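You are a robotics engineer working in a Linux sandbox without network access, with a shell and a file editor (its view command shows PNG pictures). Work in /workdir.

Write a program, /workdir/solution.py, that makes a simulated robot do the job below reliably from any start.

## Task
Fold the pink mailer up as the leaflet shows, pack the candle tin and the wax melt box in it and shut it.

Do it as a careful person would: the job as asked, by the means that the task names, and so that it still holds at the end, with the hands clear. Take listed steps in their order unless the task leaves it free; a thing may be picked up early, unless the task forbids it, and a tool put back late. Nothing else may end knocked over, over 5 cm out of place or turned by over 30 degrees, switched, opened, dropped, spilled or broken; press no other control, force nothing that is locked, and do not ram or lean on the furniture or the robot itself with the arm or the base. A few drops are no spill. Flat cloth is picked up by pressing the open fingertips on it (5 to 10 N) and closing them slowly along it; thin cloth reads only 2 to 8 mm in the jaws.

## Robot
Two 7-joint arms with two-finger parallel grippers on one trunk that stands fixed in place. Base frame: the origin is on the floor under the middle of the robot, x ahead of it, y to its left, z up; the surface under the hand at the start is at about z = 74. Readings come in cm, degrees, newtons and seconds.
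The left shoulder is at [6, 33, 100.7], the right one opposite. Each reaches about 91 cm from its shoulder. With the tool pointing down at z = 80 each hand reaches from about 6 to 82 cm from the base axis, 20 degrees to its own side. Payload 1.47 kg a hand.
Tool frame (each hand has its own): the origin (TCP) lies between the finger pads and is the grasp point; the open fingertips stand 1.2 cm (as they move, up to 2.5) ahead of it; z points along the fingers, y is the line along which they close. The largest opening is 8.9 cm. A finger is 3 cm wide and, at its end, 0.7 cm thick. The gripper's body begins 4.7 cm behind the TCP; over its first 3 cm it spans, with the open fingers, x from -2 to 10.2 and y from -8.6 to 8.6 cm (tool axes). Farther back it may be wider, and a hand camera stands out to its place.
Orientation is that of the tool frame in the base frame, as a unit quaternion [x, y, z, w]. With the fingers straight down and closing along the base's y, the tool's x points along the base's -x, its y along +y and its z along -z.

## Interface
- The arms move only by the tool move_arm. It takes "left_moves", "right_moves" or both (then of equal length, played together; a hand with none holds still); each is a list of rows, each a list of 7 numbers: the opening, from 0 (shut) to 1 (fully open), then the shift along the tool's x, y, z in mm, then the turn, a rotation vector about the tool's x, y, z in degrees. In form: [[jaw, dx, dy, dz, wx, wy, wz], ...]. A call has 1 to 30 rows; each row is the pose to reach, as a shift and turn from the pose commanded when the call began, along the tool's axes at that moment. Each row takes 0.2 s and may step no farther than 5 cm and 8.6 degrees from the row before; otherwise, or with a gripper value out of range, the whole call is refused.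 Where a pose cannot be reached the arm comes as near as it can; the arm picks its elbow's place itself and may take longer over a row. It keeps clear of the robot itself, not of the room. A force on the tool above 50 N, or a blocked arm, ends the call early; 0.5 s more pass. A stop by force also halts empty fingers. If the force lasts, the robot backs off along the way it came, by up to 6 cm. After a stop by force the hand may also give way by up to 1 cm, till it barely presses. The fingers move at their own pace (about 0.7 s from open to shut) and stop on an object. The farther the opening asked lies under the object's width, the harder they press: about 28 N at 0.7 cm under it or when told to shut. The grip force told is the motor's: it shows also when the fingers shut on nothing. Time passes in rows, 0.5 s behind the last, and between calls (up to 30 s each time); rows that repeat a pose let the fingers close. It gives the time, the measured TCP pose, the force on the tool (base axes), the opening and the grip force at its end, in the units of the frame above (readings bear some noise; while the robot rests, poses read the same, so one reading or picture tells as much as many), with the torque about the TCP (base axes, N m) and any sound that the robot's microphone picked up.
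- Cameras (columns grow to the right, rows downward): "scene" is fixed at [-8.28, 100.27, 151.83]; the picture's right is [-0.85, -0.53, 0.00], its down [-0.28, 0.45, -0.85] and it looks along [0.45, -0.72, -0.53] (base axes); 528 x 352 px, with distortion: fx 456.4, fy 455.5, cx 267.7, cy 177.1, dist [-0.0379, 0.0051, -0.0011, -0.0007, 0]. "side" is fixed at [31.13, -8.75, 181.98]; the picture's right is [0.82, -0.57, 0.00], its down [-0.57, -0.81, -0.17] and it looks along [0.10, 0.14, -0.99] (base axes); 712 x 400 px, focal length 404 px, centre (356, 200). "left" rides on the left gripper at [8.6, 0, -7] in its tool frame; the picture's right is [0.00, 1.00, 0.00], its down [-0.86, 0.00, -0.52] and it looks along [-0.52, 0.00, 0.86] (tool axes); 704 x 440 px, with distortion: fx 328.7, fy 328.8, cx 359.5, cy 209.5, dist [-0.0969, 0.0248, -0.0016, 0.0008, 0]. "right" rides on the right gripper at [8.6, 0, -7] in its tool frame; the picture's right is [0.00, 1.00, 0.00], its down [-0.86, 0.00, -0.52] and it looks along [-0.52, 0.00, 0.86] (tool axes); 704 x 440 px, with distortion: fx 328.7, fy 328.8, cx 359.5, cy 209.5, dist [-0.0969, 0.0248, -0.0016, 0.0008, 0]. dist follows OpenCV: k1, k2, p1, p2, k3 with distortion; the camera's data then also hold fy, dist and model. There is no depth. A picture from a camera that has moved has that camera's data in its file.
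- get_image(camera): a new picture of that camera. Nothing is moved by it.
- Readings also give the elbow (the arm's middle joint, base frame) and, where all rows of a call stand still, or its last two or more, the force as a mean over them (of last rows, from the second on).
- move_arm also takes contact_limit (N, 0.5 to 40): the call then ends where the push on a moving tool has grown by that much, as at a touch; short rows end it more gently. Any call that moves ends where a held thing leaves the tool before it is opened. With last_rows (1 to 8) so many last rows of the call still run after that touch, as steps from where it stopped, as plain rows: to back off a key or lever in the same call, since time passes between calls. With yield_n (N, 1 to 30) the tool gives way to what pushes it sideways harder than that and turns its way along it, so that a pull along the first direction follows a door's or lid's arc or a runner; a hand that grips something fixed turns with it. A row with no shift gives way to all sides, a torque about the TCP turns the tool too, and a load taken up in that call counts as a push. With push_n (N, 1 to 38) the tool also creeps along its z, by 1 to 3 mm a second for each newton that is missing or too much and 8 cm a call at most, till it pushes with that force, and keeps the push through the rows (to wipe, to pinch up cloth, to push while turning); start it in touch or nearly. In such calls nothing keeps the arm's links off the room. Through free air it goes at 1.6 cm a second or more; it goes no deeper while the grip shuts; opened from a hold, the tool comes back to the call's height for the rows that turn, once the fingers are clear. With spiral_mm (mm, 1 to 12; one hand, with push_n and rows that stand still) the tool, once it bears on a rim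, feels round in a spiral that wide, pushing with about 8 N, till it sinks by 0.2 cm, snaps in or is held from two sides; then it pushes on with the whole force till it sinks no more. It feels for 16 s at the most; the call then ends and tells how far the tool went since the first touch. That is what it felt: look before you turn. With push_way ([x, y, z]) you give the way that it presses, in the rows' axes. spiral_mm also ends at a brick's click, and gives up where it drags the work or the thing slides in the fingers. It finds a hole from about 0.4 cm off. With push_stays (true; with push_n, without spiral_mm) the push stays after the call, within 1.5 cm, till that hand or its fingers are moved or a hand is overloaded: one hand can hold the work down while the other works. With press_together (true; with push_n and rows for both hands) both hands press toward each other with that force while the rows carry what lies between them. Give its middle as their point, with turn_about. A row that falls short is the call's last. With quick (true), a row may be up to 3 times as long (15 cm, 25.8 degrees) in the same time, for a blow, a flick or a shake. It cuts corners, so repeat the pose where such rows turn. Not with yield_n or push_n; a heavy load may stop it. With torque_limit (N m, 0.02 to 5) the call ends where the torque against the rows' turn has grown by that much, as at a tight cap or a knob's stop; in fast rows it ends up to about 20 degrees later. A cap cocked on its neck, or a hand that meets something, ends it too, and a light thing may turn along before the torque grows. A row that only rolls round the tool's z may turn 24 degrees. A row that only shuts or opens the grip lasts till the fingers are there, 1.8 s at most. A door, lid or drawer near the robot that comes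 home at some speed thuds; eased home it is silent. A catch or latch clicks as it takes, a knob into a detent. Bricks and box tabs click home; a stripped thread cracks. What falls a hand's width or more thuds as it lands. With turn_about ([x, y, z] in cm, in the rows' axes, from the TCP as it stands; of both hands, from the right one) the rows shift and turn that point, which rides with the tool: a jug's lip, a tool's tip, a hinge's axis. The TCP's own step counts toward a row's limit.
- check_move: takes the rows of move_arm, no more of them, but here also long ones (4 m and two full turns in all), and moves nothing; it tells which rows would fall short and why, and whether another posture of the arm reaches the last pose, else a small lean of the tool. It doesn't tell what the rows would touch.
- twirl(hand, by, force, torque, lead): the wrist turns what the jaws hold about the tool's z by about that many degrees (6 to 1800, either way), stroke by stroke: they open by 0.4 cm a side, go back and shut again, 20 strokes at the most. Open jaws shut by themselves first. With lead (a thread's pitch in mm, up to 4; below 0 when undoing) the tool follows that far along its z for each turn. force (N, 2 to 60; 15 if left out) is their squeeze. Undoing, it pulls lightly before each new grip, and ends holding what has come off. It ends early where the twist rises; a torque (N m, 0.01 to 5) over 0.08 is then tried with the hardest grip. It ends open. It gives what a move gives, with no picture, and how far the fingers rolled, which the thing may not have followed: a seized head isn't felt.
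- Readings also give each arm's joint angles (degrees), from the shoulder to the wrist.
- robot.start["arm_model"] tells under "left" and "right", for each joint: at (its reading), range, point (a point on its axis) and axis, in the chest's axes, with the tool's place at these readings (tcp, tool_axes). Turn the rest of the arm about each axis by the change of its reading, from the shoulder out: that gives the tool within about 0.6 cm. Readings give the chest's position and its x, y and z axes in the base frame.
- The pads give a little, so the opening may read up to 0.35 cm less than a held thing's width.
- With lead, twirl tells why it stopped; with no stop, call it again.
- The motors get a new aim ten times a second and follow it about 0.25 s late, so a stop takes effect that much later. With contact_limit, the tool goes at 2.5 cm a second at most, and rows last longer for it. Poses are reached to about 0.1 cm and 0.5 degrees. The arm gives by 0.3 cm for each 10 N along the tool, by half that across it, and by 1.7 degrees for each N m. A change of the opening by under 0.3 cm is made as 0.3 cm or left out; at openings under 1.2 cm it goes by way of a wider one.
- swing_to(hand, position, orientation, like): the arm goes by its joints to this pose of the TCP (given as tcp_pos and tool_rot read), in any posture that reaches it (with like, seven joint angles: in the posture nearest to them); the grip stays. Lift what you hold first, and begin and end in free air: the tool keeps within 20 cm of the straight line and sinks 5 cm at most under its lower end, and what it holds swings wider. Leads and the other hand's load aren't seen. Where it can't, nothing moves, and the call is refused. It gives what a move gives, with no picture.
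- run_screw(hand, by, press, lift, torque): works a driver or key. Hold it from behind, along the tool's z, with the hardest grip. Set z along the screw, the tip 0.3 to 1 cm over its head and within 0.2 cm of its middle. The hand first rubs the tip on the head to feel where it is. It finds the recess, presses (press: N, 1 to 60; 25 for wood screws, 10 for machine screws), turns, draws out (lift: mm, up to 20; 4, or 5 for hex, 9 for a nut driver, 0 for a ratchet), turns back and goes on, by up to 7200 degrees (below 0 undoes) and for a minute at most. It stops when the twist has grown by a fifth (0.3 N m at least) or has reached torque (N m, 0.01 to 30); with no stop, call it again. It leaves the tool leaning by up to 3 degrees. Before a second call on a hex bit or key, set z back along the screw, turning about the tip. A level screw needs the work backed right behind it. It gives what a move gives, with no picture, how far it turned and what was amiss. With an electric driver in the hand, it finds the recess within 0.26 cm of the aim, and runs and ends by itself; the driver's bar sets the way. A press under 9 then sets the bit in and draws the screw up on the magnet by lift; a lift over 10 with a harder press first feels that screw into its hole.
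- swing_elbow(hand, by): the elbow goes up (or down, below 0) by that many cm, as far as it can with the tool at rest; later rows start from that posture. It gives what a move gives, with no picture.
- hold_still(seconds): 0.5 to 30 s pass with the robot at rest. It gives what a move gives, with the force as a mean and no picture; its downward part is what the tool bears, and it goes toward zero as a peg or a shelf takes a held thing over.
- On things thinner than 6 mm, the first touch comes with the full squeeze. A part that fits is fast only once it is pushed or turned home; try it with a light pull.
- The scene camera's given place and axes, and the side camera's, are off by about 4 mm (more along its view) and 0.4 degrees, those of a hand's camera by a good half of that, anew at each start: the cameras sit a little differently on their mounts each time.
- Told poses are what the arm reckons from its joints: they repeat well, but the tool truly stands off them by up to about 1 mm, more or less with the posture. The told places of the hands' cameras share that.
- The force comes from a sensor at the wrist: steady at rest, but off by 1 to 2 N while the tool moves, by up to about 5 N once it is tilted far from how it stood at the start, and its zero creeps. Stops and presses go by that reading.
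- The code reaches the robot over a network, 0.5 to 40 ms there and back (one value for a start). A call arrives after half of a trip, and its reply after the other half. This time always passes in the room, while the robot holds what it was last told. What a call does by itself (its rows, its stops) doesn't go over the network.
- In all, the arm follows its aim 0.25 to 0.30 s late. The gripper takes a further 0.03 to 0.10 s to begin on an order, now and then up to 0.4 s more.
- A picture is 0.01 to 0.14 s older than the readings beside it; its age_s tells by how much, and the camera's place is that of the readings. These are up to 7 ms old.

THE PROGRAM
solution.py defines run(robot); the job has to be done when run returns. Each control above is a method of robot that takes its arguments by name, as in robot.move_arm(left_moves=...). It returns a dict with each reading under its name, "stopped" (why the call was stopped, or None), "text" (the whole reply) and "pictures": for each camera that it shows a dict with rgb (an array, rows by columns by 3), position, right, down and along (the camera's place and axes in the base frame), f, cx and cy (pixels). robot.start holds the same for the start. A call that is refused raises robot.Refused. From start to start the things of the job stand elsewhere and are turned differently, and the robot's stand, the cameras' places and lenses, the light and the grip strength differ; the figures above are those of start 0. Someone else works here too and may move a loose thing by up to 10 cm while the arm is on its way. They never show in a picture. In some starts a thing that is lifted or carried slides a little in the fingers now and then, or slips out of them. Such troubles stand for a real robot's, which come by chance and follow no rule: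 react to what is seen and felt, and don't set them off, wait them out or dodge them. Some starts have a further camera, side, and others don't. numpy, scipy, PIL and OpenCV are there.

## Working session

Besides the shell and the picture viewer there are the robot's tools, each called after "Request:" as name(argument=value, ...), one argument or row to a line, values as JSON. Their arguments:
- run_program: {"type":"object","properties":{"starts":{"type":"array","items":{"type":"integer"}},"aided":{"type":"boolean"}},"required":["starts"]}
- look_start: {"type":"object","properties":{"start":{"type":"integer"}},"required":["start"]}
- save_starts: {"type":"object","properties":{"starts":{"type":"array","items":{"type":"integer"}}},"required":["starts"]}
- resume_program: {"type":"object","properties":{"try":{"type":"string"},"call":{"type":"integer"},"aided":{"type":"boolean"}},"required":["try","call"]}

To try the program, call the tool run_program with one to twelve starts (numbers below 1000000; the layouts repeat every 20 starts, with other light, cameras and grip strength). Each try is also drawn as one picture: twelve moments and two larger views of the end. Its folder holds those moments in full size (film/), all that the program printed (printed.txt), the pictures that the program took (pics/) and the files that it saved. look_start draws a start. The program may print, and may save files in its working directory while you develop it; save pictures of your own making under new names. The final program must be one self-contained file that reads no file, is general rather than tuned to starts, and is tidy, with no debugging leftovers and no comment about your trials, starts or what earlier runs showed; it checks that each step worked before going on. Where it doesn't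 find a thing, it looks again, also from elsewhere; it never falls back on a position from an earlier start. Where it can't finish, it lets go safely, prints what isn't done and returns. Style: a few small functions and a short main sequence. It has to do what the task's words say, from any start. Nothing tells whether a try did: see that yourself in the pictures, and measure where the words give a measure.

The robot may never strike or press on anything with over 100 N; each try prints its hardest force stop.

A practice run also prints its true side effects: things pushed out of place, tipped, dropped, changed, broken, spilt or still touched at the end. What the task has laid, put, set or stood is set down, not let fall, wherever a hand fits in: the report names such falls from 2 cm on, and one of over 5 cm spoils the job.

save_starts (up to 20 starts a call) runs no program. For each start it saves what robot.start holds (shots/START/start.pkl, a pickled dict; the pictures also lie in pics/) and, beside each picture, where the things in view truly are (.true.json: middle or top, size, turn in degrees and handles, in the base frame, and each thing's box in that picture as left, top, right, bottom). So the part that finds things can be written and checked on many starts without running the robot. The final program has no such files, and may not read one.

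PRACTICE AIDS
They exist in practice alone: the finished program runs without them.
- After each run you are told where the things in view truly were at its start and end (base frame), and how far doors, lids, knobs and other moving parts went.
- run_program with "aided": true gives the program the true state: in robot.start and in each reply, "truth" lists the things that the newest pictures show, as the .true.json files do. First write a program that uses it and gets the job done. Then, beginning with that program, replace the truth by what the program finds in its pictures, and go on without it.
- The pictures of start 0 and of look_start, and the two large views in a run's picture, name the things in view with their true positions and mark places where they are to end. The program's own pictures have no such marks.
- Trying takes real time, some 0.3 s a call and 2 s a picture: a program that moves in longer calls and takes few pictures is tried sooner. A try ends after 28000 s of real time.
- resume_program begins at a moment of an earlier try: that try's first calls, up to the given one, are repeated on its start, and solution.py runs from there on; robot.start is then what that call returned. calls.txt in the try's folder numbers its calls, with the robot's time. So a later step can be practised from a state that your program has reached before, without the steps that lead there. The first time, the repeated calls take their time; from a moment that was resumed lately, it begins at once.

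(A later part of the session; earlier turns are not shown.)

View /workdir/v/side0.png

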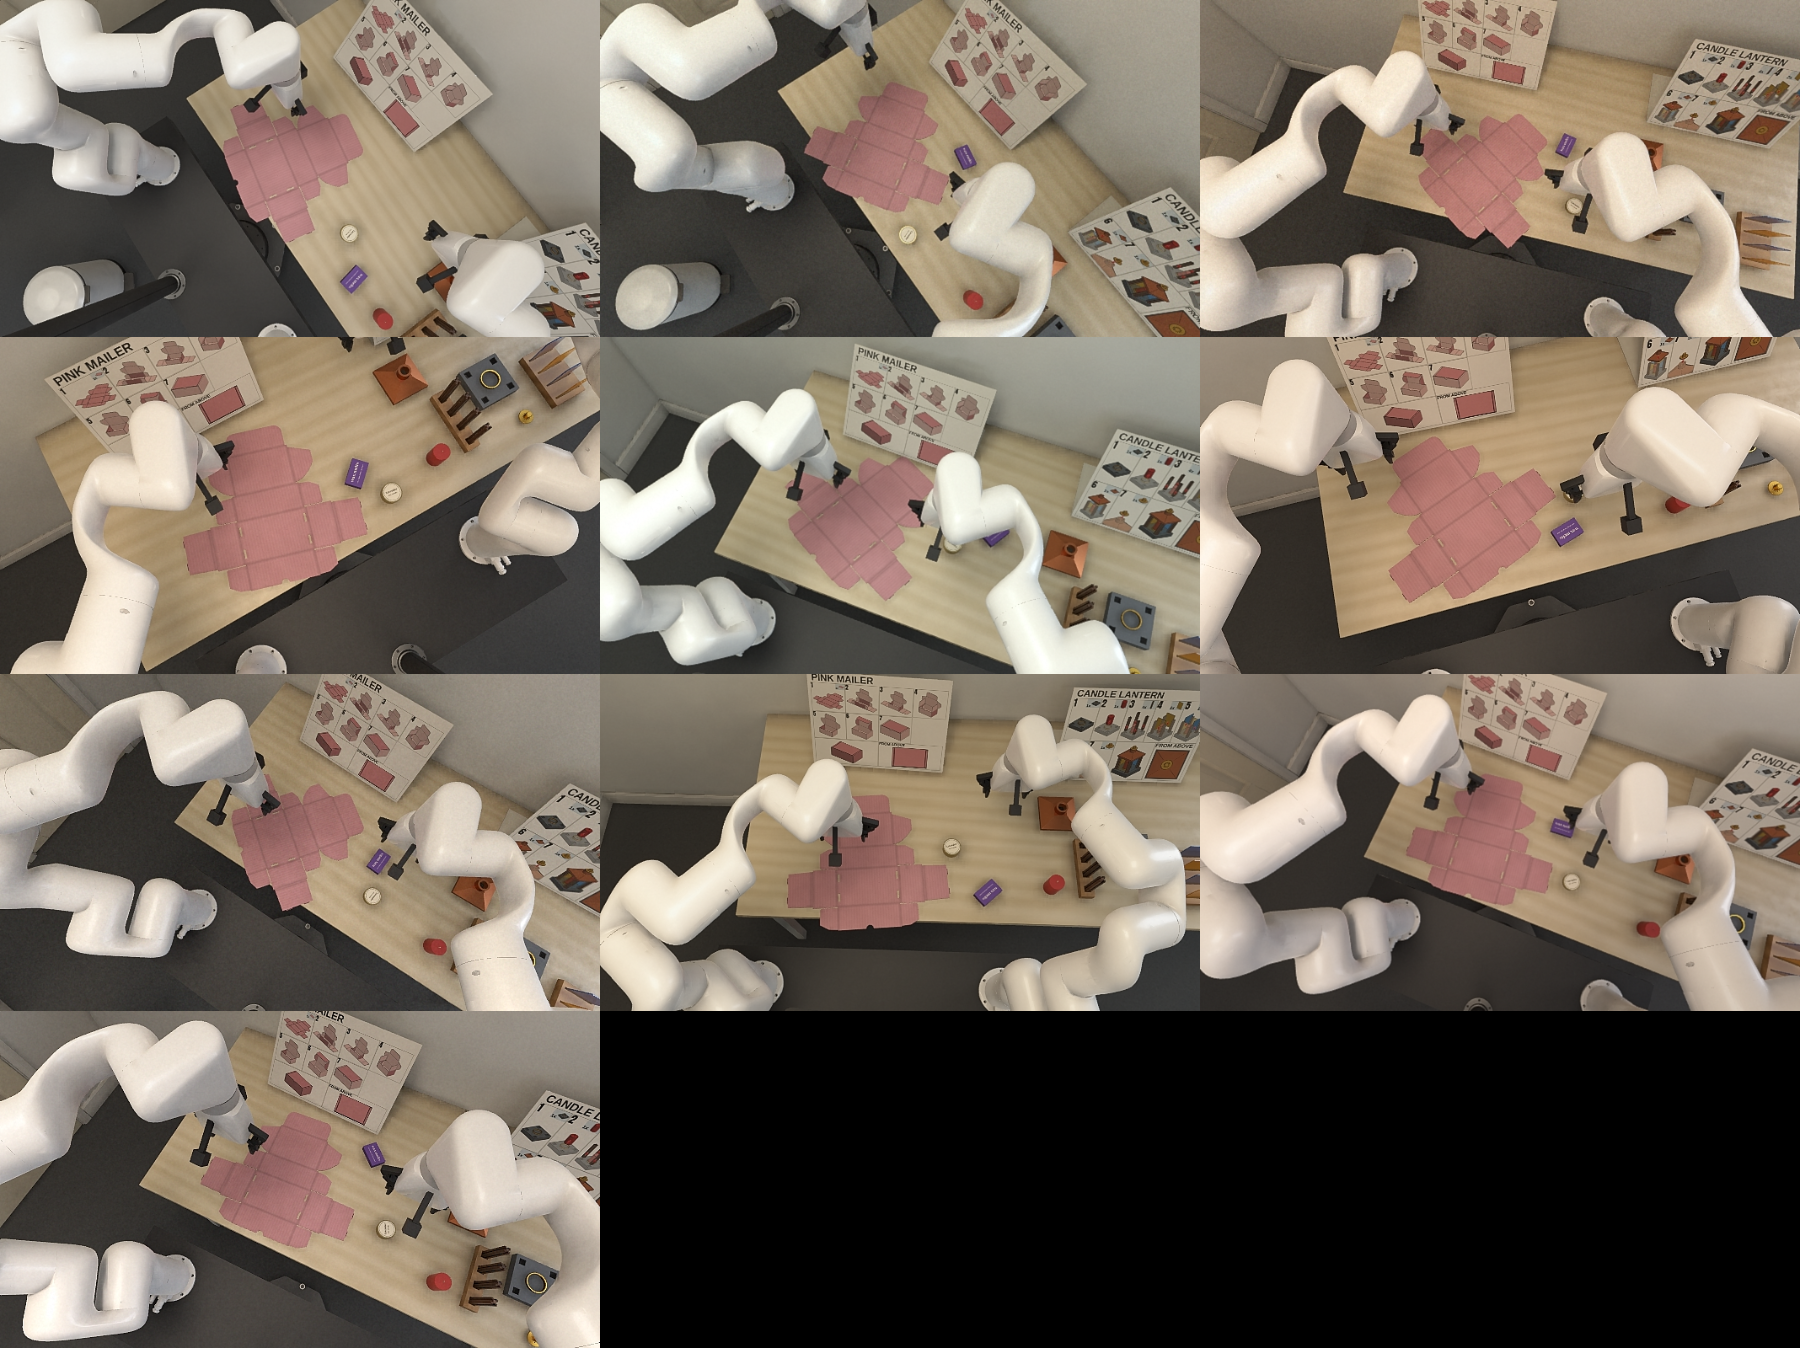

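```bash
mkdir -p /workdir/dev; cd /workdir; cat > dev/lib0.py <<'EOF'
import numpy as np, cv2, json
from scipy.spatial.transform import Rotation as Rot, Slerp
from PIL import Image
np.set_printoptions(precision=2, suppress=True, linewidth=160)
DOWN = np.diag([-1.0, 1.0, -1.0])
def rot(axis, deg):
    a = np.asarray(axis, float)
    return Rot.from_rotvec(a / np.linalg.norm(a) * np.radians(deg)).as_matrix()
X, Y, Z = np.eye(3)
class Bot:
    def __init__(s, robot):
        s.r = robot; s.last = robot.start; s.cmd = {}; s.jaw = {}; s.n = 0
        for h in ('left', 'right'):
            s.cmd[h] = s.pose(h); s.jaw[h] = min(1.0, max(0.0, s.last[h + '_opening'] / 8.88))
    def pose(s, h):
        return np.array(s.last[h + '_tcp_pos'], float), Rot.from_quat(s.last[h + '_tool_rot']).as_matrix()
    def force(s, h): return np.array(s.last[h + '_force'])
    def move(s, step=4.0, turn=8.0, **kw):
        """left=/right= list of (p,R,jaw) waypoints"""
        paths = {h: kw.pop(h) for h in ('left', 'right') if h in kw}
        paths = {h: (w if isinstance(w, list) else [w]) for h, w in paths.items() if w is not None}
        N = max(len(w) for w in paths.values())
        dense = {h: [] for h in paths}; cur = {h: (*s.cmd[h], s.jaw[h]) for h in paths}
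        for i in range(N):
            nxt = {}; n = 1
            for h, w in paths.items():
                t = w[min(i, len(w) - 1)]; c = cur[h]
                nxt[h] = (c[0] if t[0] is None else np.array(t[0], float), c[1] if t[1] is None else t[1], c[2] if len(t) < 3 or t[2] is None else t[2])
                n = max(n, np.ceil(np.linalg.norm(nxt[h][0] - c[0]) / step - 1e-6), np.ceil(np.degrees(Rot.from_matrix(c[1].T @ nxt[h][1]).magnitude()) / turn - 1e-6))
            for h in paths:
                c, t = cur[h], nxt[h]; rv = Rot.from_matrix(c[1].T @ t[1]).as_rotvec()
                for k in range(1, int(n) + 1):
                    u = k / n
                    dense[h].append((c[0] + u * (t[0] - c[0]), c[1] @ Rot.from_rotvec(u * rv).as_matrix(), c[2] + u * (t[2] - c[2])))
            cur = nxt
        M = len(next(iter(dense.values())))
        for a in range(0, M, 30):
            args = {}
            for h in dense:
                p0, R0 = s.cmd[h]
                args[h + '_moves'] = [[float(np.clip(j,0,1)), *map(float, 10 * R0.T @ (p - p0)), *map(float, np.degrees(Rot.from_matrix(R0.T @ R).as_rotvec()))] for p, R, j in dense[h][a:a + 30]]
            s.last = s.r.move_arm(**args, **kw); s.n += 1
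            for h in dense:
                p, R, j = dense[h][a:a + 30][-1]; s.jaw[h] = j
                s.cmd[h] = s.pose(h) if s.last['stopped'] else (p, R)
            if s.last['stopped']:
                print('  STOP', s.last['stopped']); break
        return s.last['stopped']
    def show(s, tag=''):
        for h in ('left', 'right'):
            p, R = s.pose(h); c = s.cmd[h]
            print(f'{tag} t={s.last["time"]} {h} p={p} err={p-c[0]} rerr={np.degrees(Rot.from_matrix(c[1].T@R).magnitude()):.1f} F={s.force(h)} open={s.last[h+"_opening"]} g={s.last[h+"_grasp_force"]} q={np.round(s.last[h+"_joint angles"]).astype(int)}')
    def pic(s, cam):
        r = s.r.get_image(camera=cam); s.n += 1
        s.lastpic = r
        return r['pictures'][cam]
EOF
cat > dev/e1.py <<'EOF'
def run(robot):
    b = Bot(robot)
    print(robot.start.keys())
    b.move(left=([58, 26, 102], rot(Y, -20) @ DOWN, 1.0))
    b.show(); print(b.last['text']); print(b.last.keys(), b.last['pictures'].keys())
    b.pic('left'); print(b.lastpic['text']); print(b.lastpic.keys())
    b.move(left=([66, 26, 103], rot(Y, -20) @ DOWN, 1.0)); b.pic('left')
    b.move(left=([66, 14, 103], rot(Y, -20) @ DOWN, 1.0)); b.pic('left')
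    b.move(left=([34, 12, 105], rot(Y, 25) @ DOWN, 1.0)); b.pic('left')
    b.move(left=([36, 25, 88], rot(Y, 25) @ DOWN, 1.0)); b.pic('left')
    b.move(left=([36, 25, 88], rot(Y, 25) @ DOWN, 0.0)); b.pic('left'); b.pic('scene')
    b.show()
    for t in b.lastpic.get('truth', []): print(t)
EOF
cat dev/lib0.py dev/e1.py > solution.py
```

```text
(no output)
```

Request:
run_program(
  starts=[0],
  aided=true,
)

```text
start 0: the program ran to its end; ended at 9 s after 13 calls; force stops 0; side effects: none; picture: runs/002_start0/film.png
truly, at the start (base frame, cm): pink mailer middle [34.8, 12.0, 74.1], turned -102.0 degrees; candle tin middle [42.7, -19.0, 75.3], turned -169.0 degrees; pink mailer inside top [35.2, 11.9, 74.3], turned -102.0 degrees; wax melt box middle [35.7, -30.7, 75.0], turned -170.0 degrees; pink mailer left back ear middle [46.0, 21.4, 74.1], turned to 0.0 degrees (shut 90.0, open 0.0); pink mailer left lid wing middle [54.7, 18.7, 74.1], turned to 0.0 degrees (shut 90.0, open 0.0); pink mailer left outer wall middle [37.5, 24.5, 74.1], turned to -0.0 degrees (shut 90.0, open 0.0); pink mailer back wall middle [43.7, 10.1, 74.1], turned to -0.0 degrees (shut 90.0, open 0.0); pink mailer left wall top middle [38.3, 28.2, 74.1], turned to 0.0 degrees (shut 90.0, open 0.0); pink mailer lid middle [52.4, 8.2, 74.1], turned to -0.0 degrees (shut 90.0, open 0.0); pink mailer left inner wall middle [39.0, 31.9, 74.1], turned to 0.0 degrees (shut 90.0, open 0.0); pink mailer tuck flap middle [60.8, 6.4, 74.1], turned to -0.0 degrees (shut 90.0, open 0.0); pink mailer left front ear middle [28.4, 25.1, 74.1], turned to -0.0 degrees (shut 90.0, open 0.0); grooved post middle [48.6, -54.0, 80.8], turned -90.0 degrees; lantern roof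 middle [59.9, -48.0, 76.7], turned -90.0 degrees; grooved post middle [44.1, -54.0, 80.8], turned -90.0 degrees
truly, at the end (base frame, cm): pink mailer middle [34.8, 12.0, 74.1], turned -102.0 degrees; candle tin middle [42.7, -19.0, 75.3], turned -169.0 degrees; pink mailer inside top [35.2, 11.9, 74.3], turned -102.0 degrees; wax melt box middle [35.7, -30.7, 75.0], turned -170.0 degrees; pink mailer left outer wall middle [37.5, 24.5, 74.1], turned to -0.0 degrees (shut 90.0, open 0.0); pink mailer left wall top middle [38.3, 28.2, 74.1], turned to 0.0 degrees (shut 90.0, open 0.0); pink mailer left inner wall middle [39.0, 31.9, 74.1], turned to 0.0 degrees (shut 90.0, open 0.0); pink mailer left front ear middle [28.4, 25.1, 74.1], turned to -0.0 degrees (shut 90.0, open 0.0); pink mailer left back ear middle [46.0, 21.4, 74.1], turned to 0.0 degrees (shut 90.0, open 0.0); pink mailer front wall middle [25.9, 13.9, 74.1], turned to 0.0 degrees (shut 90.0, open 0.0); pink mailer back wall middle [43.7, 10.1, 74.1], turned to -0.0 degrees (shut 90.0, open 0.0); pink mailer left lid wing middle [54.7, 18.7, 74.1], turned to 0.0 degrees (shut 90.0, open 0.0); pink mailer lid middle [52.4, 8.2, 74.1], turned to -0.0 degrees (shut 90.0, open 0.0); pink mailer right front ear middle [23.6, 2.6, 74.1], turned to -0.0 degrees (shut 90.0, open 0.0); pink mailer right outer wall middle [32.1, -0.5, 74.1], turned to -0.0 degrees (shut 90.0, open 0.0); pink mailer right back ear middle [41.1, -1.1, 74.1], turned to 0.0 degrees (shut 90.0, open 0.0)
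truly, parts that move: pink mailer left back ear turns from 90 (shut) to 0 (open) degrees: 0 at the start, 0 to 0 on the way, 0 at the end; pink mailer left lid wing turns from 90 (shut) to 0 (open) degrees: 0 at the start, 0 to 0 on the way, 0 at the end; pink mailer left outer wall turns from 90 (shut) to 0 (open) degrees: -0 at the start, -0 to -0 on the way, -0 at the end; pink mailer back wall turns from 90 (shut) to 0 (open) degrees: -0 at the start, -0 to -0 on the way, -0 at the end; pink mailer left wall top turns from 90 (shut) to 0 (open) degrees: 0 at the start, 0 to 0 on the way, 0 at the end; pink mailer lid turns from 90 (shut) to 0 (open) degrees: -0 at the start, -0 to -0 on the way, -0 at the end; pink mailer left inner wall turns from 90 (shut) to 0 (open) degrees: 0 at the start, 0 to 0 on the way, 0 at the end; pink mailer tuck flap turns from 90 (shut) to 0 (open) degrees: -0 at the start, -0 to -0 on the way, -0 at the end

{'name': 'wax melt box', 'centre': [35.7, -30.7, 75.0], 'size': [7.2, 4.6, 2.0], 'yaw': -170.0, 'tilt': 0, 'foot_top_z': [74.0, 76.0]}
{'name': 'pink mailer left outer wall', 'centre': [37.5, 24.5, 74.1], 'moves': 'turns', 'axis': [0.98, -0.21, 0.0], 'pivot': [36.7, 21.1, 74.1], 'now': -0.0, 'shut_open': [90.0, 0.0]}
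{'name': 'pink mailer left wall top', 'centre': [38.3, 28.2, 74.1], 'moves': 'turns', 'axis': [0.98, -0.21, 0.0], 'pivot': [38.2, 27.9, 74.1], 'now': 0.0, 'shut_open': [90.0, 0.0]}
{'name': 'pink mailer left inner wall', 'centre': [39.0, 31.9, 74.1], 'handles': [[39.6, 34.4, 74.1]], 'moves': 'turns', 'axis': [0.98, -0.21, 0.0], 'pivot': [38.3, 28.5, 74.1], 'now': 0.0, 'shut_open': [90.0, 0.0]}
{'name': 'pink mailer left front ear', 'centre': [28.4, 25.1, 74.1], 'handles': [[29.2, 27.0, 74.1]], 'moves': 'turns', 'axis': [0.98, -0.21, 0.0], 'pivot': [27.7, 22.7, 74.1], 'now': -0.0, 'shut_open': [90.0, 0.0]}
{'name': 'pink mailer left back ear', 'centre': [46.0, 21.4, 74.1], 'handles': [[46.0, 23.3, 74.1]], 'moves': 'turns', 'axis': [0.98, -0.21, 0.0], 'pivot': [45.6, 18.9, 74.1], 'now': 0.0, 'shut_open': [90.0, 0.0]}
{'name': 'pink mailer front wall', 'centre': [25.9, 13.9, 74.1], 'moves': 'turns', 'axis': [0.21, 0.98, 0.0], 'pivot': [29.2, 13.2, 74.1], 'now': 0.0, 'shut_open': [90.0, 0.0]}
{'name': 'pink mailer back wall', 'centre': [43.7, 10.1, 74.1], 'moves': 'turns', 'axis': [-0.21, -0.98, 0.0], 'pivot': [40.3, 10.8, 74.1], 'now': -0.0, 'shut_open': [90.0, 0.0]}
{'name': 'pink mailer left lid wing', 'centre': [54.7, 18.7, 74.1], 'handles': [[56.3, 21.1, 74.1]], 'moves': 'turns', 'axis': [0.98, -0.21, 0.0], 'pivot': [54.0, 16.3, 74.1], 'now': 0.0, 'shut_open': [90.0, 0.0]}
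{'name': 'pink mailer lid', 'centre': [52.4, 8.2, 74.1], 'moves': 'turns', 'axis': [-0.21, -0.98, 0.0], 'pivot': [47.0, 9.4, 74.1], 'now': -0.0, 'shut_open': [90.0, 0.0]}
{'name': 'pink mailer right front ear', 'centre': [23.6, 2.6, 74.1], 'handles': [[23.6, 0.7, 74.1]], 'moves': 'turns', 'axis': [-0.98, 0.21, 0.0], 'pivot': [23.9, 5.1, 74.1], 'now': -0.0, 'shut_open': [90.0, 0.0]}
{'name': 'pink mailer right outer wall', 'centre': [32.1, -0.5, 74.1], 'moves': 'turns', 'axis': [-0.98, 0.21, 0.0], 'pivot': [32.8, 2.9, 74.1], 'now': -0.0, 'shut_open': [90.0, 0.0]}
{'name': 'pink mailer right back ear', 'centre': [41.1, -1.1, 74.1], 'handles': [[40.3, -2.9, 74.1]], 'moves': 'turns', 'axis': [-0.98, 0.21, 0.0], 'pivot': [41.9, 1.3, 74.1], 'now': 0.0, 'shut_open': [90.0, 0.0]}
```

```bash
cd /workdir; ls -R runs/002_start0 | head -70; cat runs/002_start0/calls.txt; head -c 3500 runs/002_start0/printed.txt
```

```text
runs/002_start0:
calls.txt
film
film.png
pics
printed.txt
solution.py

runs/002_start0/film:
00_0s.png
01_0s.png
02_6s.png
03_6s.png
04_6s.png
05_6s.png
06_9s.png
07_9s.png
08_9s.png
09_9s.png
10_9s.png
11_9s.png

runs/002_start0/pics:
000_left.json
000_left.png
000_right.json
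000_right.png
000_scene.json
000_scene.png
000_side.json
000_side.png
002_left.json
002_left.png
004_left.json
004_left.png
006_left.json
006_left.png
009_left.json
009_left.png
011_left.json
011_left.png
013_left.json
013_left.png
014_scene.json
014_scene.png
1 1.4 s move_arm
2 1.4 s get_image
3 2.7 s move_arm
4 2.7 s get_image
5 3.8 s move_arm
6 3.8 s get_image
7 6.2 s move_arm
8 6.2 s get_image
9 7.9 s move_arm
10 7.9 s get_image
11 9.2 s move_arm
12 9.3 s get_image
13 9.3 s get_image
dict_keys(['stopped', 'text', 'time', 'left_tcp_pos', 'left_tool_rot', 'left_force', 'left_moment', 'left_opening', 'left_grasp_force', 'left_joint angles', 'left_elbow', 'right_tcp_pos', 'right_tool_rot', 'right_force', 'right_moment', 'right_opening', 'right_grasp_force', 'right_joint angles', 'right_elbow', 'chest position', 'chest axes', 'truth', 'pictures', 'arm_model'])
 t=1.4 left p=[ 57.98  26.02 101.97] err=[-0.02  0.02 -0.03] rerr=0.2 F=[ 0.2  0.2 -0.3] open=8.88 g=0.1 q=[  30   -5  -21  120   -7   45 -167]
 t=1.4 right p=[ 54.65 -32.35 102.58] err=[0.   0.01 0.  ] rerr=0.1 F=[0.1 0.  0. ] open=8.88 g=0.0 q=[ 102  -29  -85  104  -30   80 -157]
time: 1.4
left_tcp_pos: [57.98, 26.02, 101.97]
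left_tool_rot: [0.001, 0.985, -0.001, 0.173]
left_force: [0.2, 0.2, -0.3]
left_moment: [-0.03, 0.0, -0.02]
left_opening: 8.88
left_grasp_force: 0.1
left_joint angles: [30.5, -5.3, -21.3, 120.4, -6.9, 45.0, -167.2]
left_elbow: [8.81, 33.6, 130.3]
right_tcp_pos: [54.65, -32.35, 102.58]
right_tool_rot: [0.001, 1.0, 0.0, 0.001]
right_force: [0.1, 0.0, 0.0]
right_moment: [0.0, 0.0, 0.0]
right_opening: 8.88
right_grasp_force: 0.0
right_joint angles: [102.2, -29.3, -85.3, 103.9, -29.7, 80.1, -156.7]
right_elbow: [14.09, -45.62, 126.5]
left joints allow a turn about the tool's z of: [10.0, -340.0]
chest position: [0.02, -0.01, 100.69]
chest axes: [[1.0, 0.0, -0.0001], [0.0, 1.0, 0.0], [0.0001, 0.0, 1.0]]
dict_keys(['stopped', 'text', 'time', 'left_tcp_pos', 'left_tool_rot', 'left_force', 'left_moment', 'left_opening', 'left_grasp_force', 'left_joint angles', 'left_elbow', 'right_tcp_pos', 'right_tool_rot', 'right_force', 'right_moment', 'right_opening', 'right_grasp_force', 'right_joint angles', 'right_elbow', "left joints allow a turn about the tool's z of", 'chest position', 'chest axes', 'truth', 'pictures']) dict_keys([])
taken
dict_keys(['stopped', 'text', 'taken', 'truth', 'pictures'])
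 t=9.2 left p=[35.98 24.98 88.01] err=[-0.02 -0.02  0.01] rerr=0.2 F=[-0.2  0.  -0.1] open=0.0 g=22.7 q=[  35   -4  -23  135    4   74 -170]
 t=9.2 right p=[ 54.64 -32.36 102.58] err=[-0.01  0.    0.  ] rerr=0.0 F=[ 0.   0.1 -0.2] open=8.88 g=0.0 q=[ 102  -29  -85  104  -30   80 -157]
{'name': 'pink mailer', 'centre': [34.8, 12.0, 74.1], 'size': [18.6, 11.3, 0.3], 'yaw': -102.0, 'tilt': 0, 'foot_top_z': [74.0, 74.3]}
{'name': 'candle tin', 'centre': [42.7, -19.0, 75.3], 'size': [5.4, 5.4, 2.6], 'yaw': -169.0, 'tilt': 0, 'foot_top_z': [74.0, 76.5]}
{'name': 'pink mailer inside', 'top': [35.2, 11.9, 74.3], 'size': [14.2, 8.6], 'yaw': -102.0}
{'name': 'wax melt box', 'centre': [35.7, -30.7, 75.0], 'size': [7.2, 4.6, 2.0], 'yaw': -170.0, 'tilt': 0, 'foot_top_z': [74.0, 76.0]}
{'name': 'pink mailer left outer wall', 'centre': [37.5, 24.5, 74.1], 'moves': 'turns', 'axis': [0.98, -0.21, 0.0], 'pivot': [36.7, 21.1, 74.1], 'now': -0.0, 'shut_open': [90.0, 0.0]}
{'name': 'pink mailer left wall top', 'centre': [38.3, 28.2, 74.1], 'moves': 'turns', 'axis': [0.98, -0.21, 0.0], 'pivot': [38.2, 27.9, 74.1], 'now': 0.0, 'shut_open': [90.0, 0.0]}
{'name': 'pink mailer left inner wall', 'centre': [39.0, 31.9, 74.1], 'handles': [[39.6, 34.4, 74.1]], 'moves': 'turns', 'axis': [0.98, -0.21, 0.0], 'pivot': [38.3, 28.5, 74.1], 'now': 0.0, 'shut_open': [90.0, 0.0]}
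{'name': 'pink mailer left front ear', 'centre': [28.4, 25.1, 74.1], 'handles': [[29.2, 27.0, 74.1]], 'moves': 'turns', 'axis': [0.98, -0.21, 0.0], 'pivot': [27.7, 22.7, 74.1], 'now': -0.0, 'shut_open': [90.0, 0.0]}
{'name':
```

```bash
cd /workdir; python3 -c "
from PIL import Image
import numpy as np
a=[Image.open(f'runs/002_start0/pics/{n}_left.png').rotate(180) for n in ['002','004','006','009','011','013']]
Image.fromarray(np.vstack([np.hstack([np.array(x) for x in a[r*2:r*2+2]]) for r in range(3)])).save('v/a.png')
"
```

```text
(no output)
```

View /workdir/v/a.png

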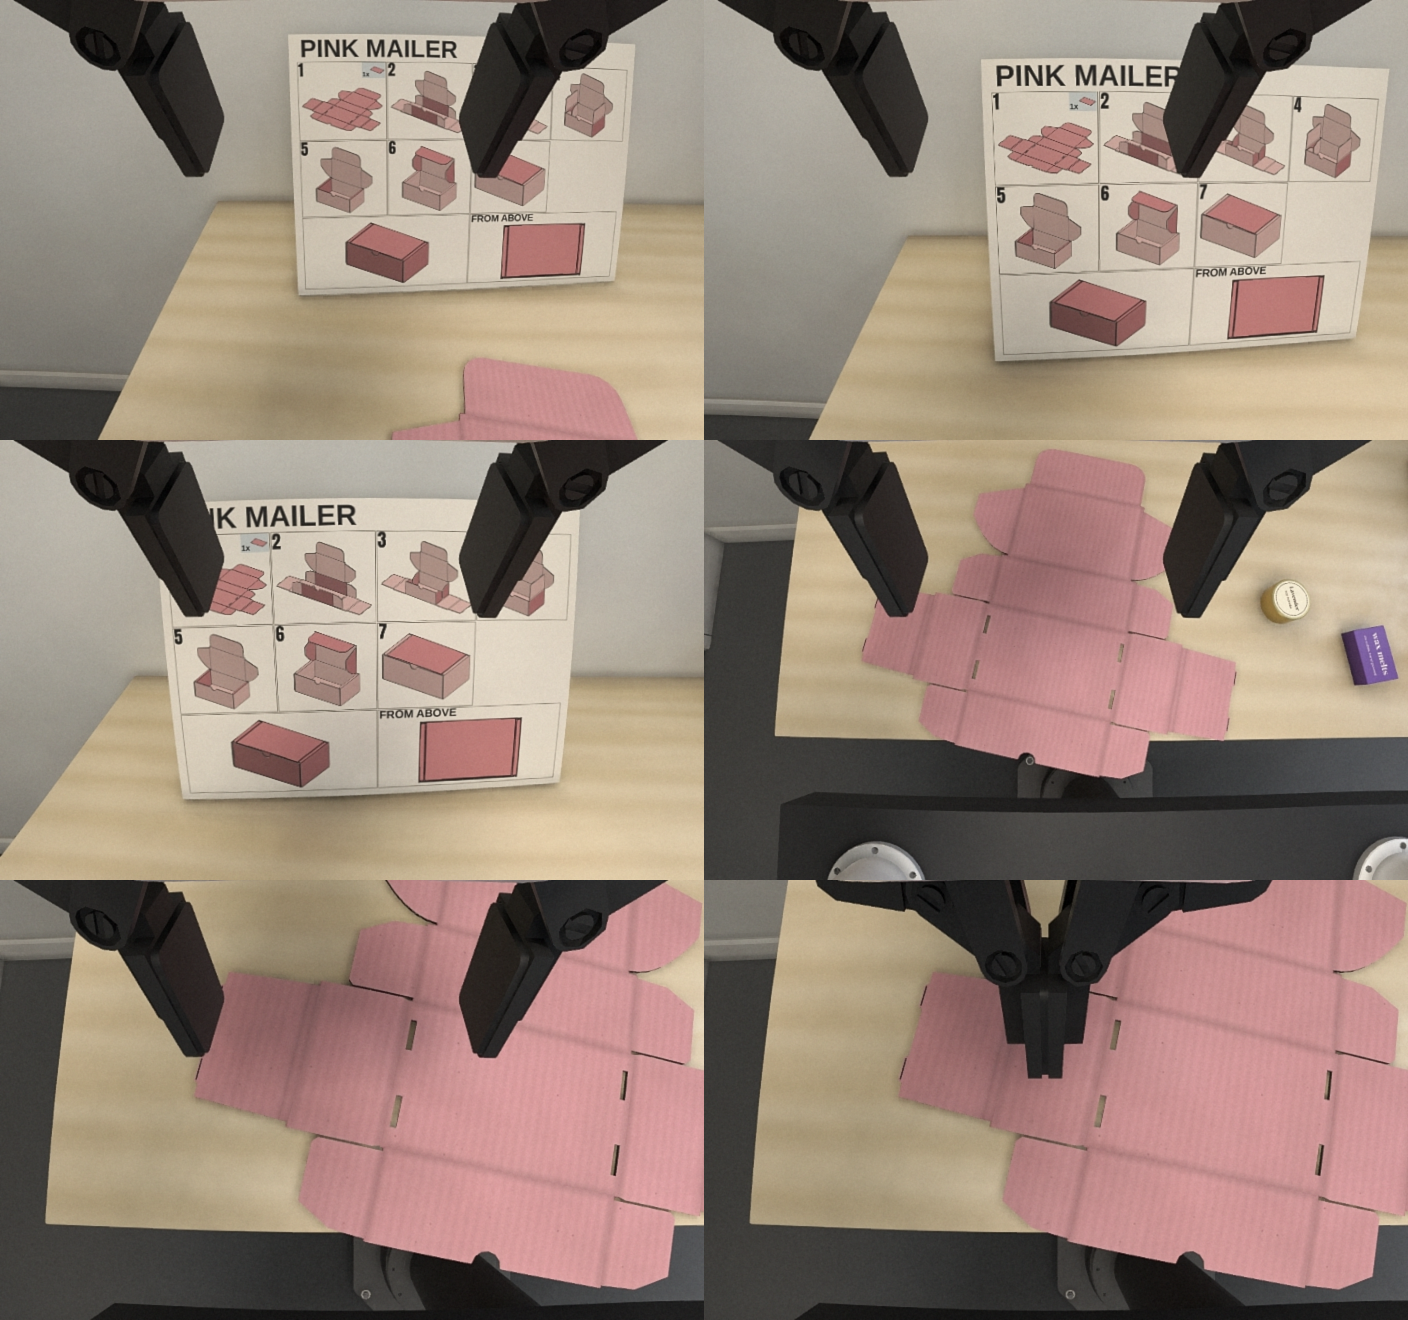

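```bash
cd /workdir; cat > dev/e1.py <<'EOF'
def run(robot):
    b = Bot(robot)
    b.move(left=([66, 26, 108], rot(Y, -20) @ DOWN, 1.0))
    b.move(left=([78, 24, 108], rot(Y, -20) @ DOWN, 1.0)); b.pic('left'); b.show()
    b.move(left=([78, 16, 108], rot(Y, -20) @ DOWN, 1.0)); b.pic('left')
    b.move(left=([76, 24, 101], rot(Y, -20) @ DOWN, 1.0)); b.pic('left')
    b.move(left=([60, 24, 101], rot(Y, -20) @ DOWN, 1.0))
    Rv = rot(Z,-12) @ rot(Y, 31) @ DOWN
    for x,y in [(58,7),(56,19),(54,-3),(46,22),(42,-2),(40,30),(33,-6),(30,26),(26,2),(36,12)]:
        b.move(left=([x+5, y, 84], Rv, 1.0)); b.pic('left')
    b.show()
EOF
cat dev/lib0.py dev/e1.py > solution.py
```

```text
(no output)
```

Request:
run_program(
  starts=[0],
)

```text
start 0: the program ran to its end; ended at 30 s after 28 calls; force stops 0; side effects: none; picture: runs/003_start0/film.png
truly, at the start (base frame, cm): pink mailer middle [34.8, 12.0, 74.1], turned -102.0 degrees; candle tin middle [42.7, -19.0, 75.3], turned -169.0 degrees; pink mailer inside top [35.2, 11.9, 74.3], turned -102.0 degrees; wax melt box middle [35.7, -30.7, 75.0], turned -170.0 degrees; pink mailer left back ear middle [46.0, 21.4, 74.1], turned to 0.0 degrees (shut 90.0, open 0.0); pink mailer left lid wing middle [54.7, 18.7, 74.1], turned to 0.0 degrees (shut 90.0, open 0.0); pink mailer left outer wall middle [37.5, 24.5, 74.1], turned to -0.0 degrees (shut 90.0, open 0.0); pink mailer back wall middle [43.7, 10.1, 74.1], turned to -0.0 degrees (shut 90.0, open 0.0); pink mailer left wall top middle [38.3, 28.2, 74.1], turned to 0.0 degrees (shut 90.0, open 0.0); pink mailer lid middle [52.4, 8.2, 74.1], turned to -0.0 degrees (shut 90.0, open 0.0); pink mailer left inner wall middle [39.0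, 31.9, 74.1], turned to 0.0 degrees (shut 90.0, open 0.0); pink mailer tuck flap middle [60.8, 6.4, 74.1], turned to -0.0 degrees (shut 90.0, open 0.0); pink mailer left front ear middle [28.4, 25.1, 74.1], turned to -0.0 degrees (shut 90.0, open 0.0); grooved post middle [48.6, -54.0, 80.8], turned -90.0 degrees; lantern roof middle [59.9, -48.0, 76.7], turned -90.0 degrees; grooved post middle [44.1, -54.0, 80.8], turned -90.0 degrees
truly, at the end (base frame, cm): pink mailer middle [34.8, 12.0, 74.1], turned -102.0 degrees; candle tin middle [42.7, -19.0, 75.3], turned -169.0 degrees; pink mailer inside top [35.2, 11.9, 74.3], turned -102.0 degrees; wax melt box middle [35.7, -30.7, 75.0], turned -170.0 degrees; pink mailer back wall middle [43.7, 10.1, 74.1], turned to -0.0 degrees (shut 90.0, open 0.0); pink mailer left back ear middle [46.0, 21.4, 74.1], turned to 0.0 degrees (shut 90.0, open 0.0); pink mailer left outer wall middle [37.5, 24.5, 74.1], turned to -0.0 degrees (shut 90.0, open 0.0); pink mailer left wall top middle [38.3, 28.2, 74.1], turned to 0.0 degrees (shut 90.0, open 0.0); pink mailer lid middle [52.4, 8.2, 74.1], turned to -0.0 degrees (shut 90.0, open 0.0); pink mailer left lid wing middle [54.7, 18.7, 74.1], turned to 0.0 degrees (shut 90.0, open 0.0); pink mailer front wall middle [25.9, 13.9, 74.1], turned to 0.0 degrees (shut 90.0, open 0.0); pink mailer left front ear middle [28.4, 25.1, 74.1], turned to -0.0 degrees (shut 90.0, open 0.0); pink mailer left inner wall middle [39.0, 31.9, 74.1], turned to 0.0 degrees (shut 90.0, open 0.0); pink mailer right back ear middle [41.1, -1.1, 74.1], turned to 0.0 degrees (shut 90.0, open 0.0); pink mailer right outer wall middle [32.1, -0.5, 74.1], turned to -0.0 degrees (shut 90.0, open 0.0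); pink mailer right lid wing middle [50.1, -2.3, 74.1], turned to 0.0 degrees (shut 90.0, open 0.0)
truly, parts that move: pink mailer left back ear turns from 90 (shut) to 0 (open) degrees: 0 at the start, 0 to 0 on the way, 0 at the end; pink mailer left lid wing turns from 90 (shut) to 0 (open) degrees: 0 at the start, 0 to 0 on the way, 0 at the end; pink mailer left outer wall turns from 90 (shut) to 0 (open) degrees: -0 at the start, -0 to -0 on the way, -0 at the end; pink mailer back wall turns from 90 (shut) to 0 (open) degrees: -0 at the start, -0 to -0 on the way, -0 at the end; pink mailer left wall top turns from 90 (shut) to 0 (open) degrees: 0 at the start, 0 to 0 on the way, 0 at the end; pink mailer lid turns from 90 (shut) to 0 (open) degrees: -0 at the start, -0 to -0 on the way, -0 at the end; pink mailer left inner wall turns from 90 (shut) to 0 (open) degrees: 0 at the start, 0 to 0 on the way, 0 at the end; pink mailer tuck flap turns from 90 (shut) to 0 (open) degrees: -0 at the start, -0 to -0 on the way, -0 at the end
 t=3.2 left p=[ 78.01  23.99 108.05] err=[ 0.01 -0.01  0.05] rerr=0.2 F=[ 0.5 -0.2  0.1] open=8.88 g=0.1 q=[  14   41  -13   47    7   73 -175]
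 t=3.2 right p=[ 54.64 -32.38 102.58] err=[-0.01 -0.02  0.  ] rerr=0.1 F=[ 0.  -0.1 -0.1] open=8.88 g=0.0 q=[ 102  -29  -85  104  -30   80 -157]
 t=30.0 left p=[40.44 15.46 83.5 ] err=[-0.56  3.46 -0.5 ] rerr=7.6 F=[-0.6 -0.4  0.1] open=8.88 g=0.0 q=[ -36   28   64  122  -18   70 -149]
 t=30.0 right p=[ 54.65 -32.36 102.59] err=[0.   0.   0.01] rerr=0.0 F=[-0.2  0.   0. ] open=8.88 g=0.0 q=[ 102  -29  -85  104  -30   80 -157]
```

```bash
cd /workdir; ls runs/003_start0/pics | grep png | tr '\n' ' '; cat > dev/vis.py <<'EOF'
import numpy as np, cv2, json, glob
from PIL import Image
def load(path):
    c=json.load(open(path.replace('.png','.json'))); c['rgb']=np.array(Image.open(path).convert('RGB')); return c
def project(c,P):
    d=np.asarray(P,float)-np.array(c['position']); z=d@np.array(c['along']); x=d@np.array(c['right'])/z; y=d@np.array(c['down'])/z
    k=c.get('dist')
    if k is not None:
        r2=np.minimum(x*x+y*y,3.0); g=1+k[0]*r2+k[1]*r2*r2
        x,y=x*g+2*k[2]*x*y+k[3]*(r2+2*x*x), y*g+k[2]*(r2+2*y*y)+2*k[3]*x*y
    return np.stack([c['cx']+c['f']*x, c['cy']+c.get('fy',c['f'])*y],-1), z
def ortho(c,o,yaw,z,ur,vr,res):
    a=np.radians(yaw); eu=np.array([np.cos(a),np.sin(a),0]); ev=np.array([-np.sin(a),np.cos(a),0])
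    u=np.arange(ur[1],ur[0],-res); v=np.arange(vr[1],vr[0],-res)
    P=np.array([o[0],o[1],z])+u[:,None,None]*eu+v[None,:,None]*ev
    px,zz=project(c,P); px=px.astype(np.float32); px[zz<0]=-1
    return cv2.remap(c['rgb'],px[...,0],px[...,1],cv2.INTER_CUBIC)
def grid(ims,n,scale=1):
    ims=[np.array(Image.open(i).convert('RGB')) if isinstance(i,str) else i for i in ims]
    h=max(i.shape[0] for i in ims); w=max(i.shape[1] for i in ims)
    ims=[np.pad(i,((0,h-i.shape[0]),(0,w-i.shape[1]),(0,0))) for i in ims]
    while len(ims)%n: ims.append(np.zeros_like(ims[0]))
    g=np.vstack([np.hstack(ims[r:r+n]) for r in range(0,len(ims),n)])
    if scale!=1: g=cv2.resize(g,None,fx=scale,fy=scale,interpolation=cv2.INTER_AREA if scale<1 else cv2.INTER_CUBIC)
    return g
def save(g,p='/workdir/v/a.png'): Image.fromarray(g).save(p)
EOF
python3 -c "
import sys; sys.path.insert(0,'dev')
from vis import *
f=sorted(glob.glob('runs/003_start0/pics/*_left.png'))[1:]
save(grid([load(x)['rgb'][::-1,::-1] for x in f[:3]],1,1.3))
"
```

```text
000_left.png 000_right.png 000_scene.png 000_side.png 003_left.png 005_left.png 008_left.png 011_left.png 014_left.png 016_left.png 018_left.png 021_left.png 023_left.png 025_left.png 028_left.png 030_left.png 032_left.png 
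```

View /workdir/v/a.png

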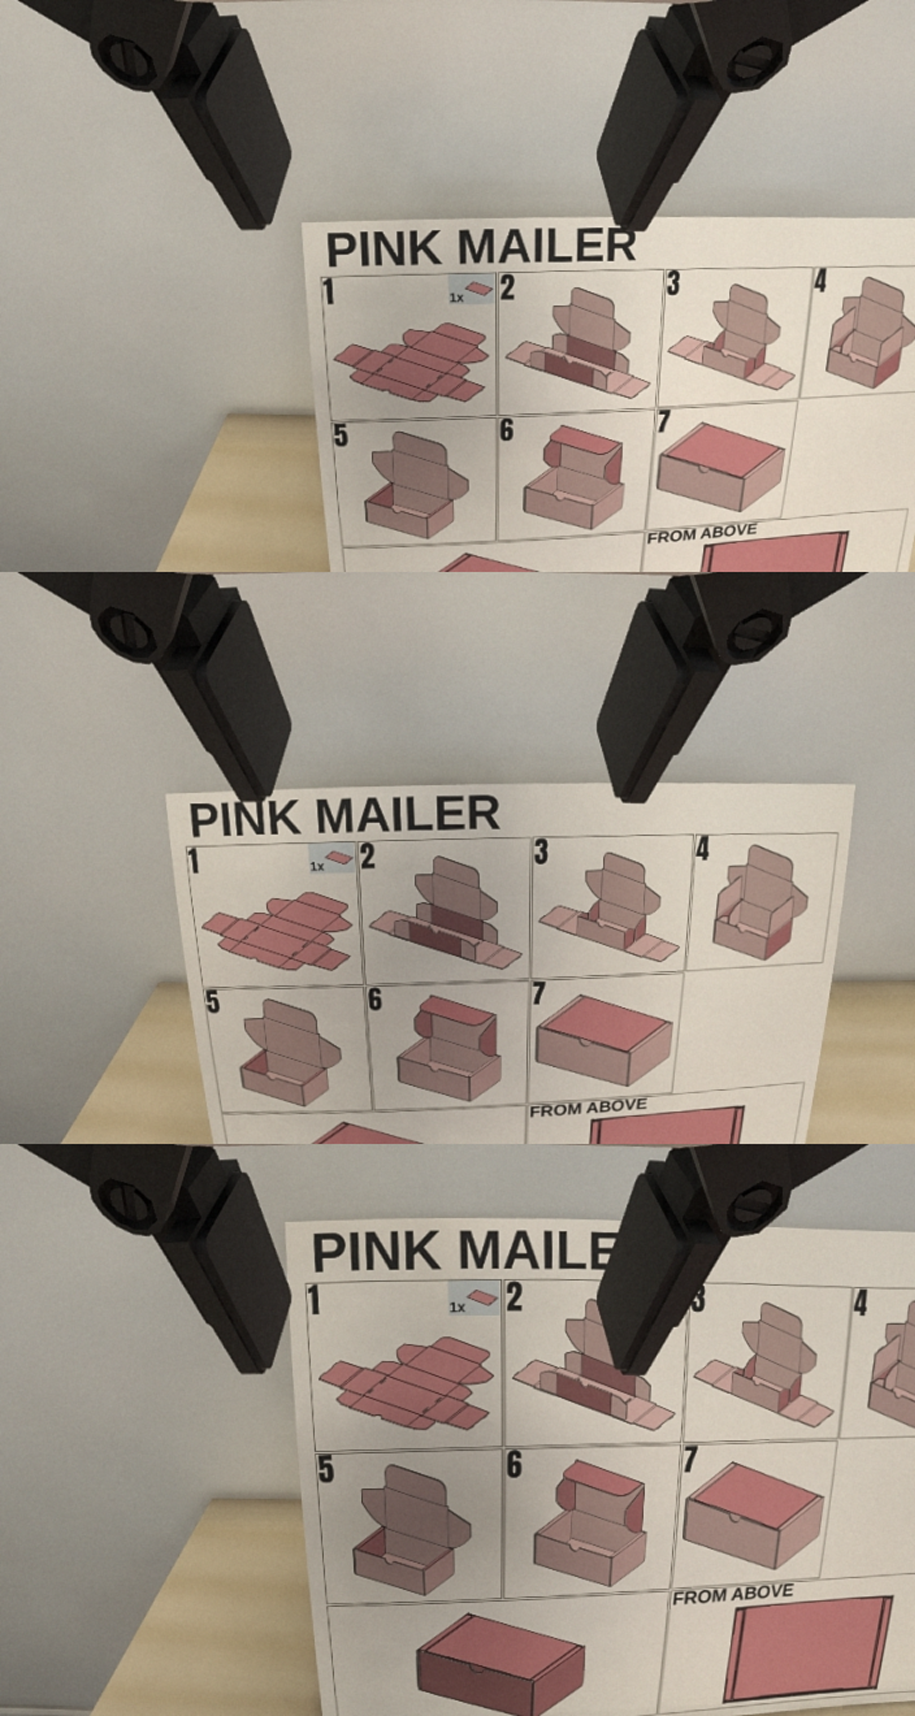

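```bash
cd /workdir; python3 -c "
import sys; sys.path.insert(0,'dev')
from vis import *
f=sorted(glob.glob('runs/003_start0/pics/*_left.png'))[4:]+['runs/002_start0/pics/009_left.png']
ims=[];ws=[]
res=0.04
for x in f:
    c=load(x)
    m=np.ones((440,704),np.float32); g=c['rgb'].astype(int).sum(2)
    dark=(cv2.morphologyEx((g<200).astype(np.uint8),cv2.MORPH_OPEN,np.ones((7,7)))); dark[:200]=0
    m[cv2.dilate(dark,np.ones((15,15)))>0]=0; m[:3]=0; m[-3:]=0; m[:,:3]=0; m[:,-3:]=0
    yy,xx=np.mgrid[:440,:704]; m*=np.exp(-((xx-360)**2+(yy-200)**2)/(2*70**2))+1e-9
    if '002_' in x[:9]: m*=1e-3
    ims.append(ortho(c,(34.8,12.0),-12,74.25,(-14,32),(-26,26),res)); c2=dict(c); c2['rgb']=m
    ws.append(ortho(c2,(34.8,12.0),-12,74.25,(-14,32),(-26,26),res))
k=np.argmax(np.array(ws),0); o=np.take_along_axis(np.array(ims),k[None,...,None],0)[0].copy()
np.save('v/ortho.npy',o)
o=np.clip((o.astype(float)-60)*1.6,0,255).astype(np.uint8)
for u in range(-14,32,2):
    r=int(round((32-u)/res)); o[r-1 if r>=o.shape[0] else r,::6]=(0,0,255); cv2.putText(o,str(u),(2,r-2),0,0.45,(0,0,160),1)
for v in range(-24,26,2):
    r=int(round((26-v)/res)); o[::6,r]=(0,0,255); cv2.putText(o,str(v),(r+2,12),0,0.45,(0,0,160),1)
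save(o)
"
python3 - <<'EOF'
import json,glob,numpy as np,collections
A=collections.defaultdict(lambda:collections.defaultdict(list))
for i in range(20):
    T={}
    for f in glob.glob(f'/workdir/shots/{i}/pics/*.true.json'):
        for t in json.load(open(f))['things']: T[t['name']]=t
    m=T['pink mailer']; a=np.radians(m['yaw']+90)
    if 'pink mailer lid' in T:
        d=np.array(T['pink mailer lid']['centre'])-m['centre']; a=0.5*(a+np.arctan2(d[1],d[0]))
    R=np.array([[np.cos(a),np.sin(a),0],[-np.sin(a),np.cos(a),0],[0,0,1]])
    for n,t in T.items():
        if n.startswith('pink'):
            for k in ('centre','pivot','top'):
                if k in t: A[n][k].append(R@(np.array(t[k])-m['centre']))
            if 'handles' in t: A[n]['h'].append(R@(np.array(t['handles'][0])-m['centre']))
for n in A: print(n,{k:(np.mean(v,0).round(2).tolist(),len(v)) for k,v in A[n].items()})
EOF
```

```text
pink mailer {'centre': ([0.0, 0.0, 0.0], 20)}
pink mailer inside {'top': ([0.39, -0.02, 0.2], 20)}
pink mailer left back ear {'centre': ([8.96, 11.5, 0.0], 19), 'pivot': ([9.18, 8.98, 0.0], 19), 'h': ([8.56, 13.43, 0.0], 19)}
pink mailer left lid wing {'centre': ([18.02, 10.75, 0.0], 13), 'pivot': ([17.87, 8.2, 0.0], 13), 'h': ([19.1, 13.38, 0.0], 13)}
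pink mailer left outer wall {'centre': ([-0.0, 12.79, 0.0], 20), 'pivot': ([-0.01, 9.33, 0.0], 20)}
pink mailer back wall {'centre': ([9.11, 0.0, 0.0], 19), 'pivot': ([5.64, -0.01, 0.0], 19)}
pink mailer left wall top {'centre': ([0.0, 16.58, 0.0], 19), 'pivot': ([-0.01, 16.23, 0.0], 19)}
pink mailer lid {'centre': ([18.04, -0.01, 0.0], 14), 'pivot': ([12.55, 0.01, 0.0], 14)}
pink mailer left inner wall {'centre': ([-0.01, 20.3, 0.0], 14), 'pivot': ([-0.0, 16.91, 0.0], 14), 'h': ([-0.01, 22.95, 0.0], 14)}
pink mailer tuck flap {'centre': ([26.61, -0.04, 0.0], 8), 'pivot': ([23.51, -0.02, 0.0], 8), 'h': ([28.9, -0.05, 0.0], 8)}
pink mailer left front ear {'centre': ([-8.98, 11.5, 0.0], 13), 'pivot': ([-9.18, 8.98, 0.0], 13), 'h': ([-8.6, 13.44, 0.0], 13)}
pink mailer right inner wall {'centre': ([-0.04, -20.3, 0.0], 15), 'pivot': ([-0.02, -16.9, 0.0], 15), 'h': ([-0.02, -22.93, 0.0], 15)}
pink mailer right wall top {'centre': ([-0.04, -16.6, 0.0], 12), 'pivot': ([-0.03, -16.23, 0.0], 12)}
pink mailer right front ear {'centre': ([-8.97, -11.53, 0.0], 7), 'pivot': ([-9.16, -9.02, 0.0], 7), 'h': ([-8.6, -13.46, 0.0], 7)}
pink mailer right outer wall {'centre': ([-0.0, -12.81, 0.0], 9), 'pivot': ([-0.02, -9.35, 0.0], 9)}
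pink mailer front wall {'centre': ([-9.07, -0.0, 0.0], 9), 'pivot': ([-5.65, 0.0, 0.0], 9)}
pink mailer right lid wing {'centre': ([18.02, -10.78, 0.0], 7), 'pivot': ([17.88, -8.21, 0.0], 7), 'h': ([19.09, -13.41, 0.0], 7)}
pink mailer right back ear {'centre': ([8.94, -11.52, 0.0], 10), 'pivot': ([9.17, -8.99, 0.0], 10), 'h': ([8.58, -13.47, 0.0], 10)}
```

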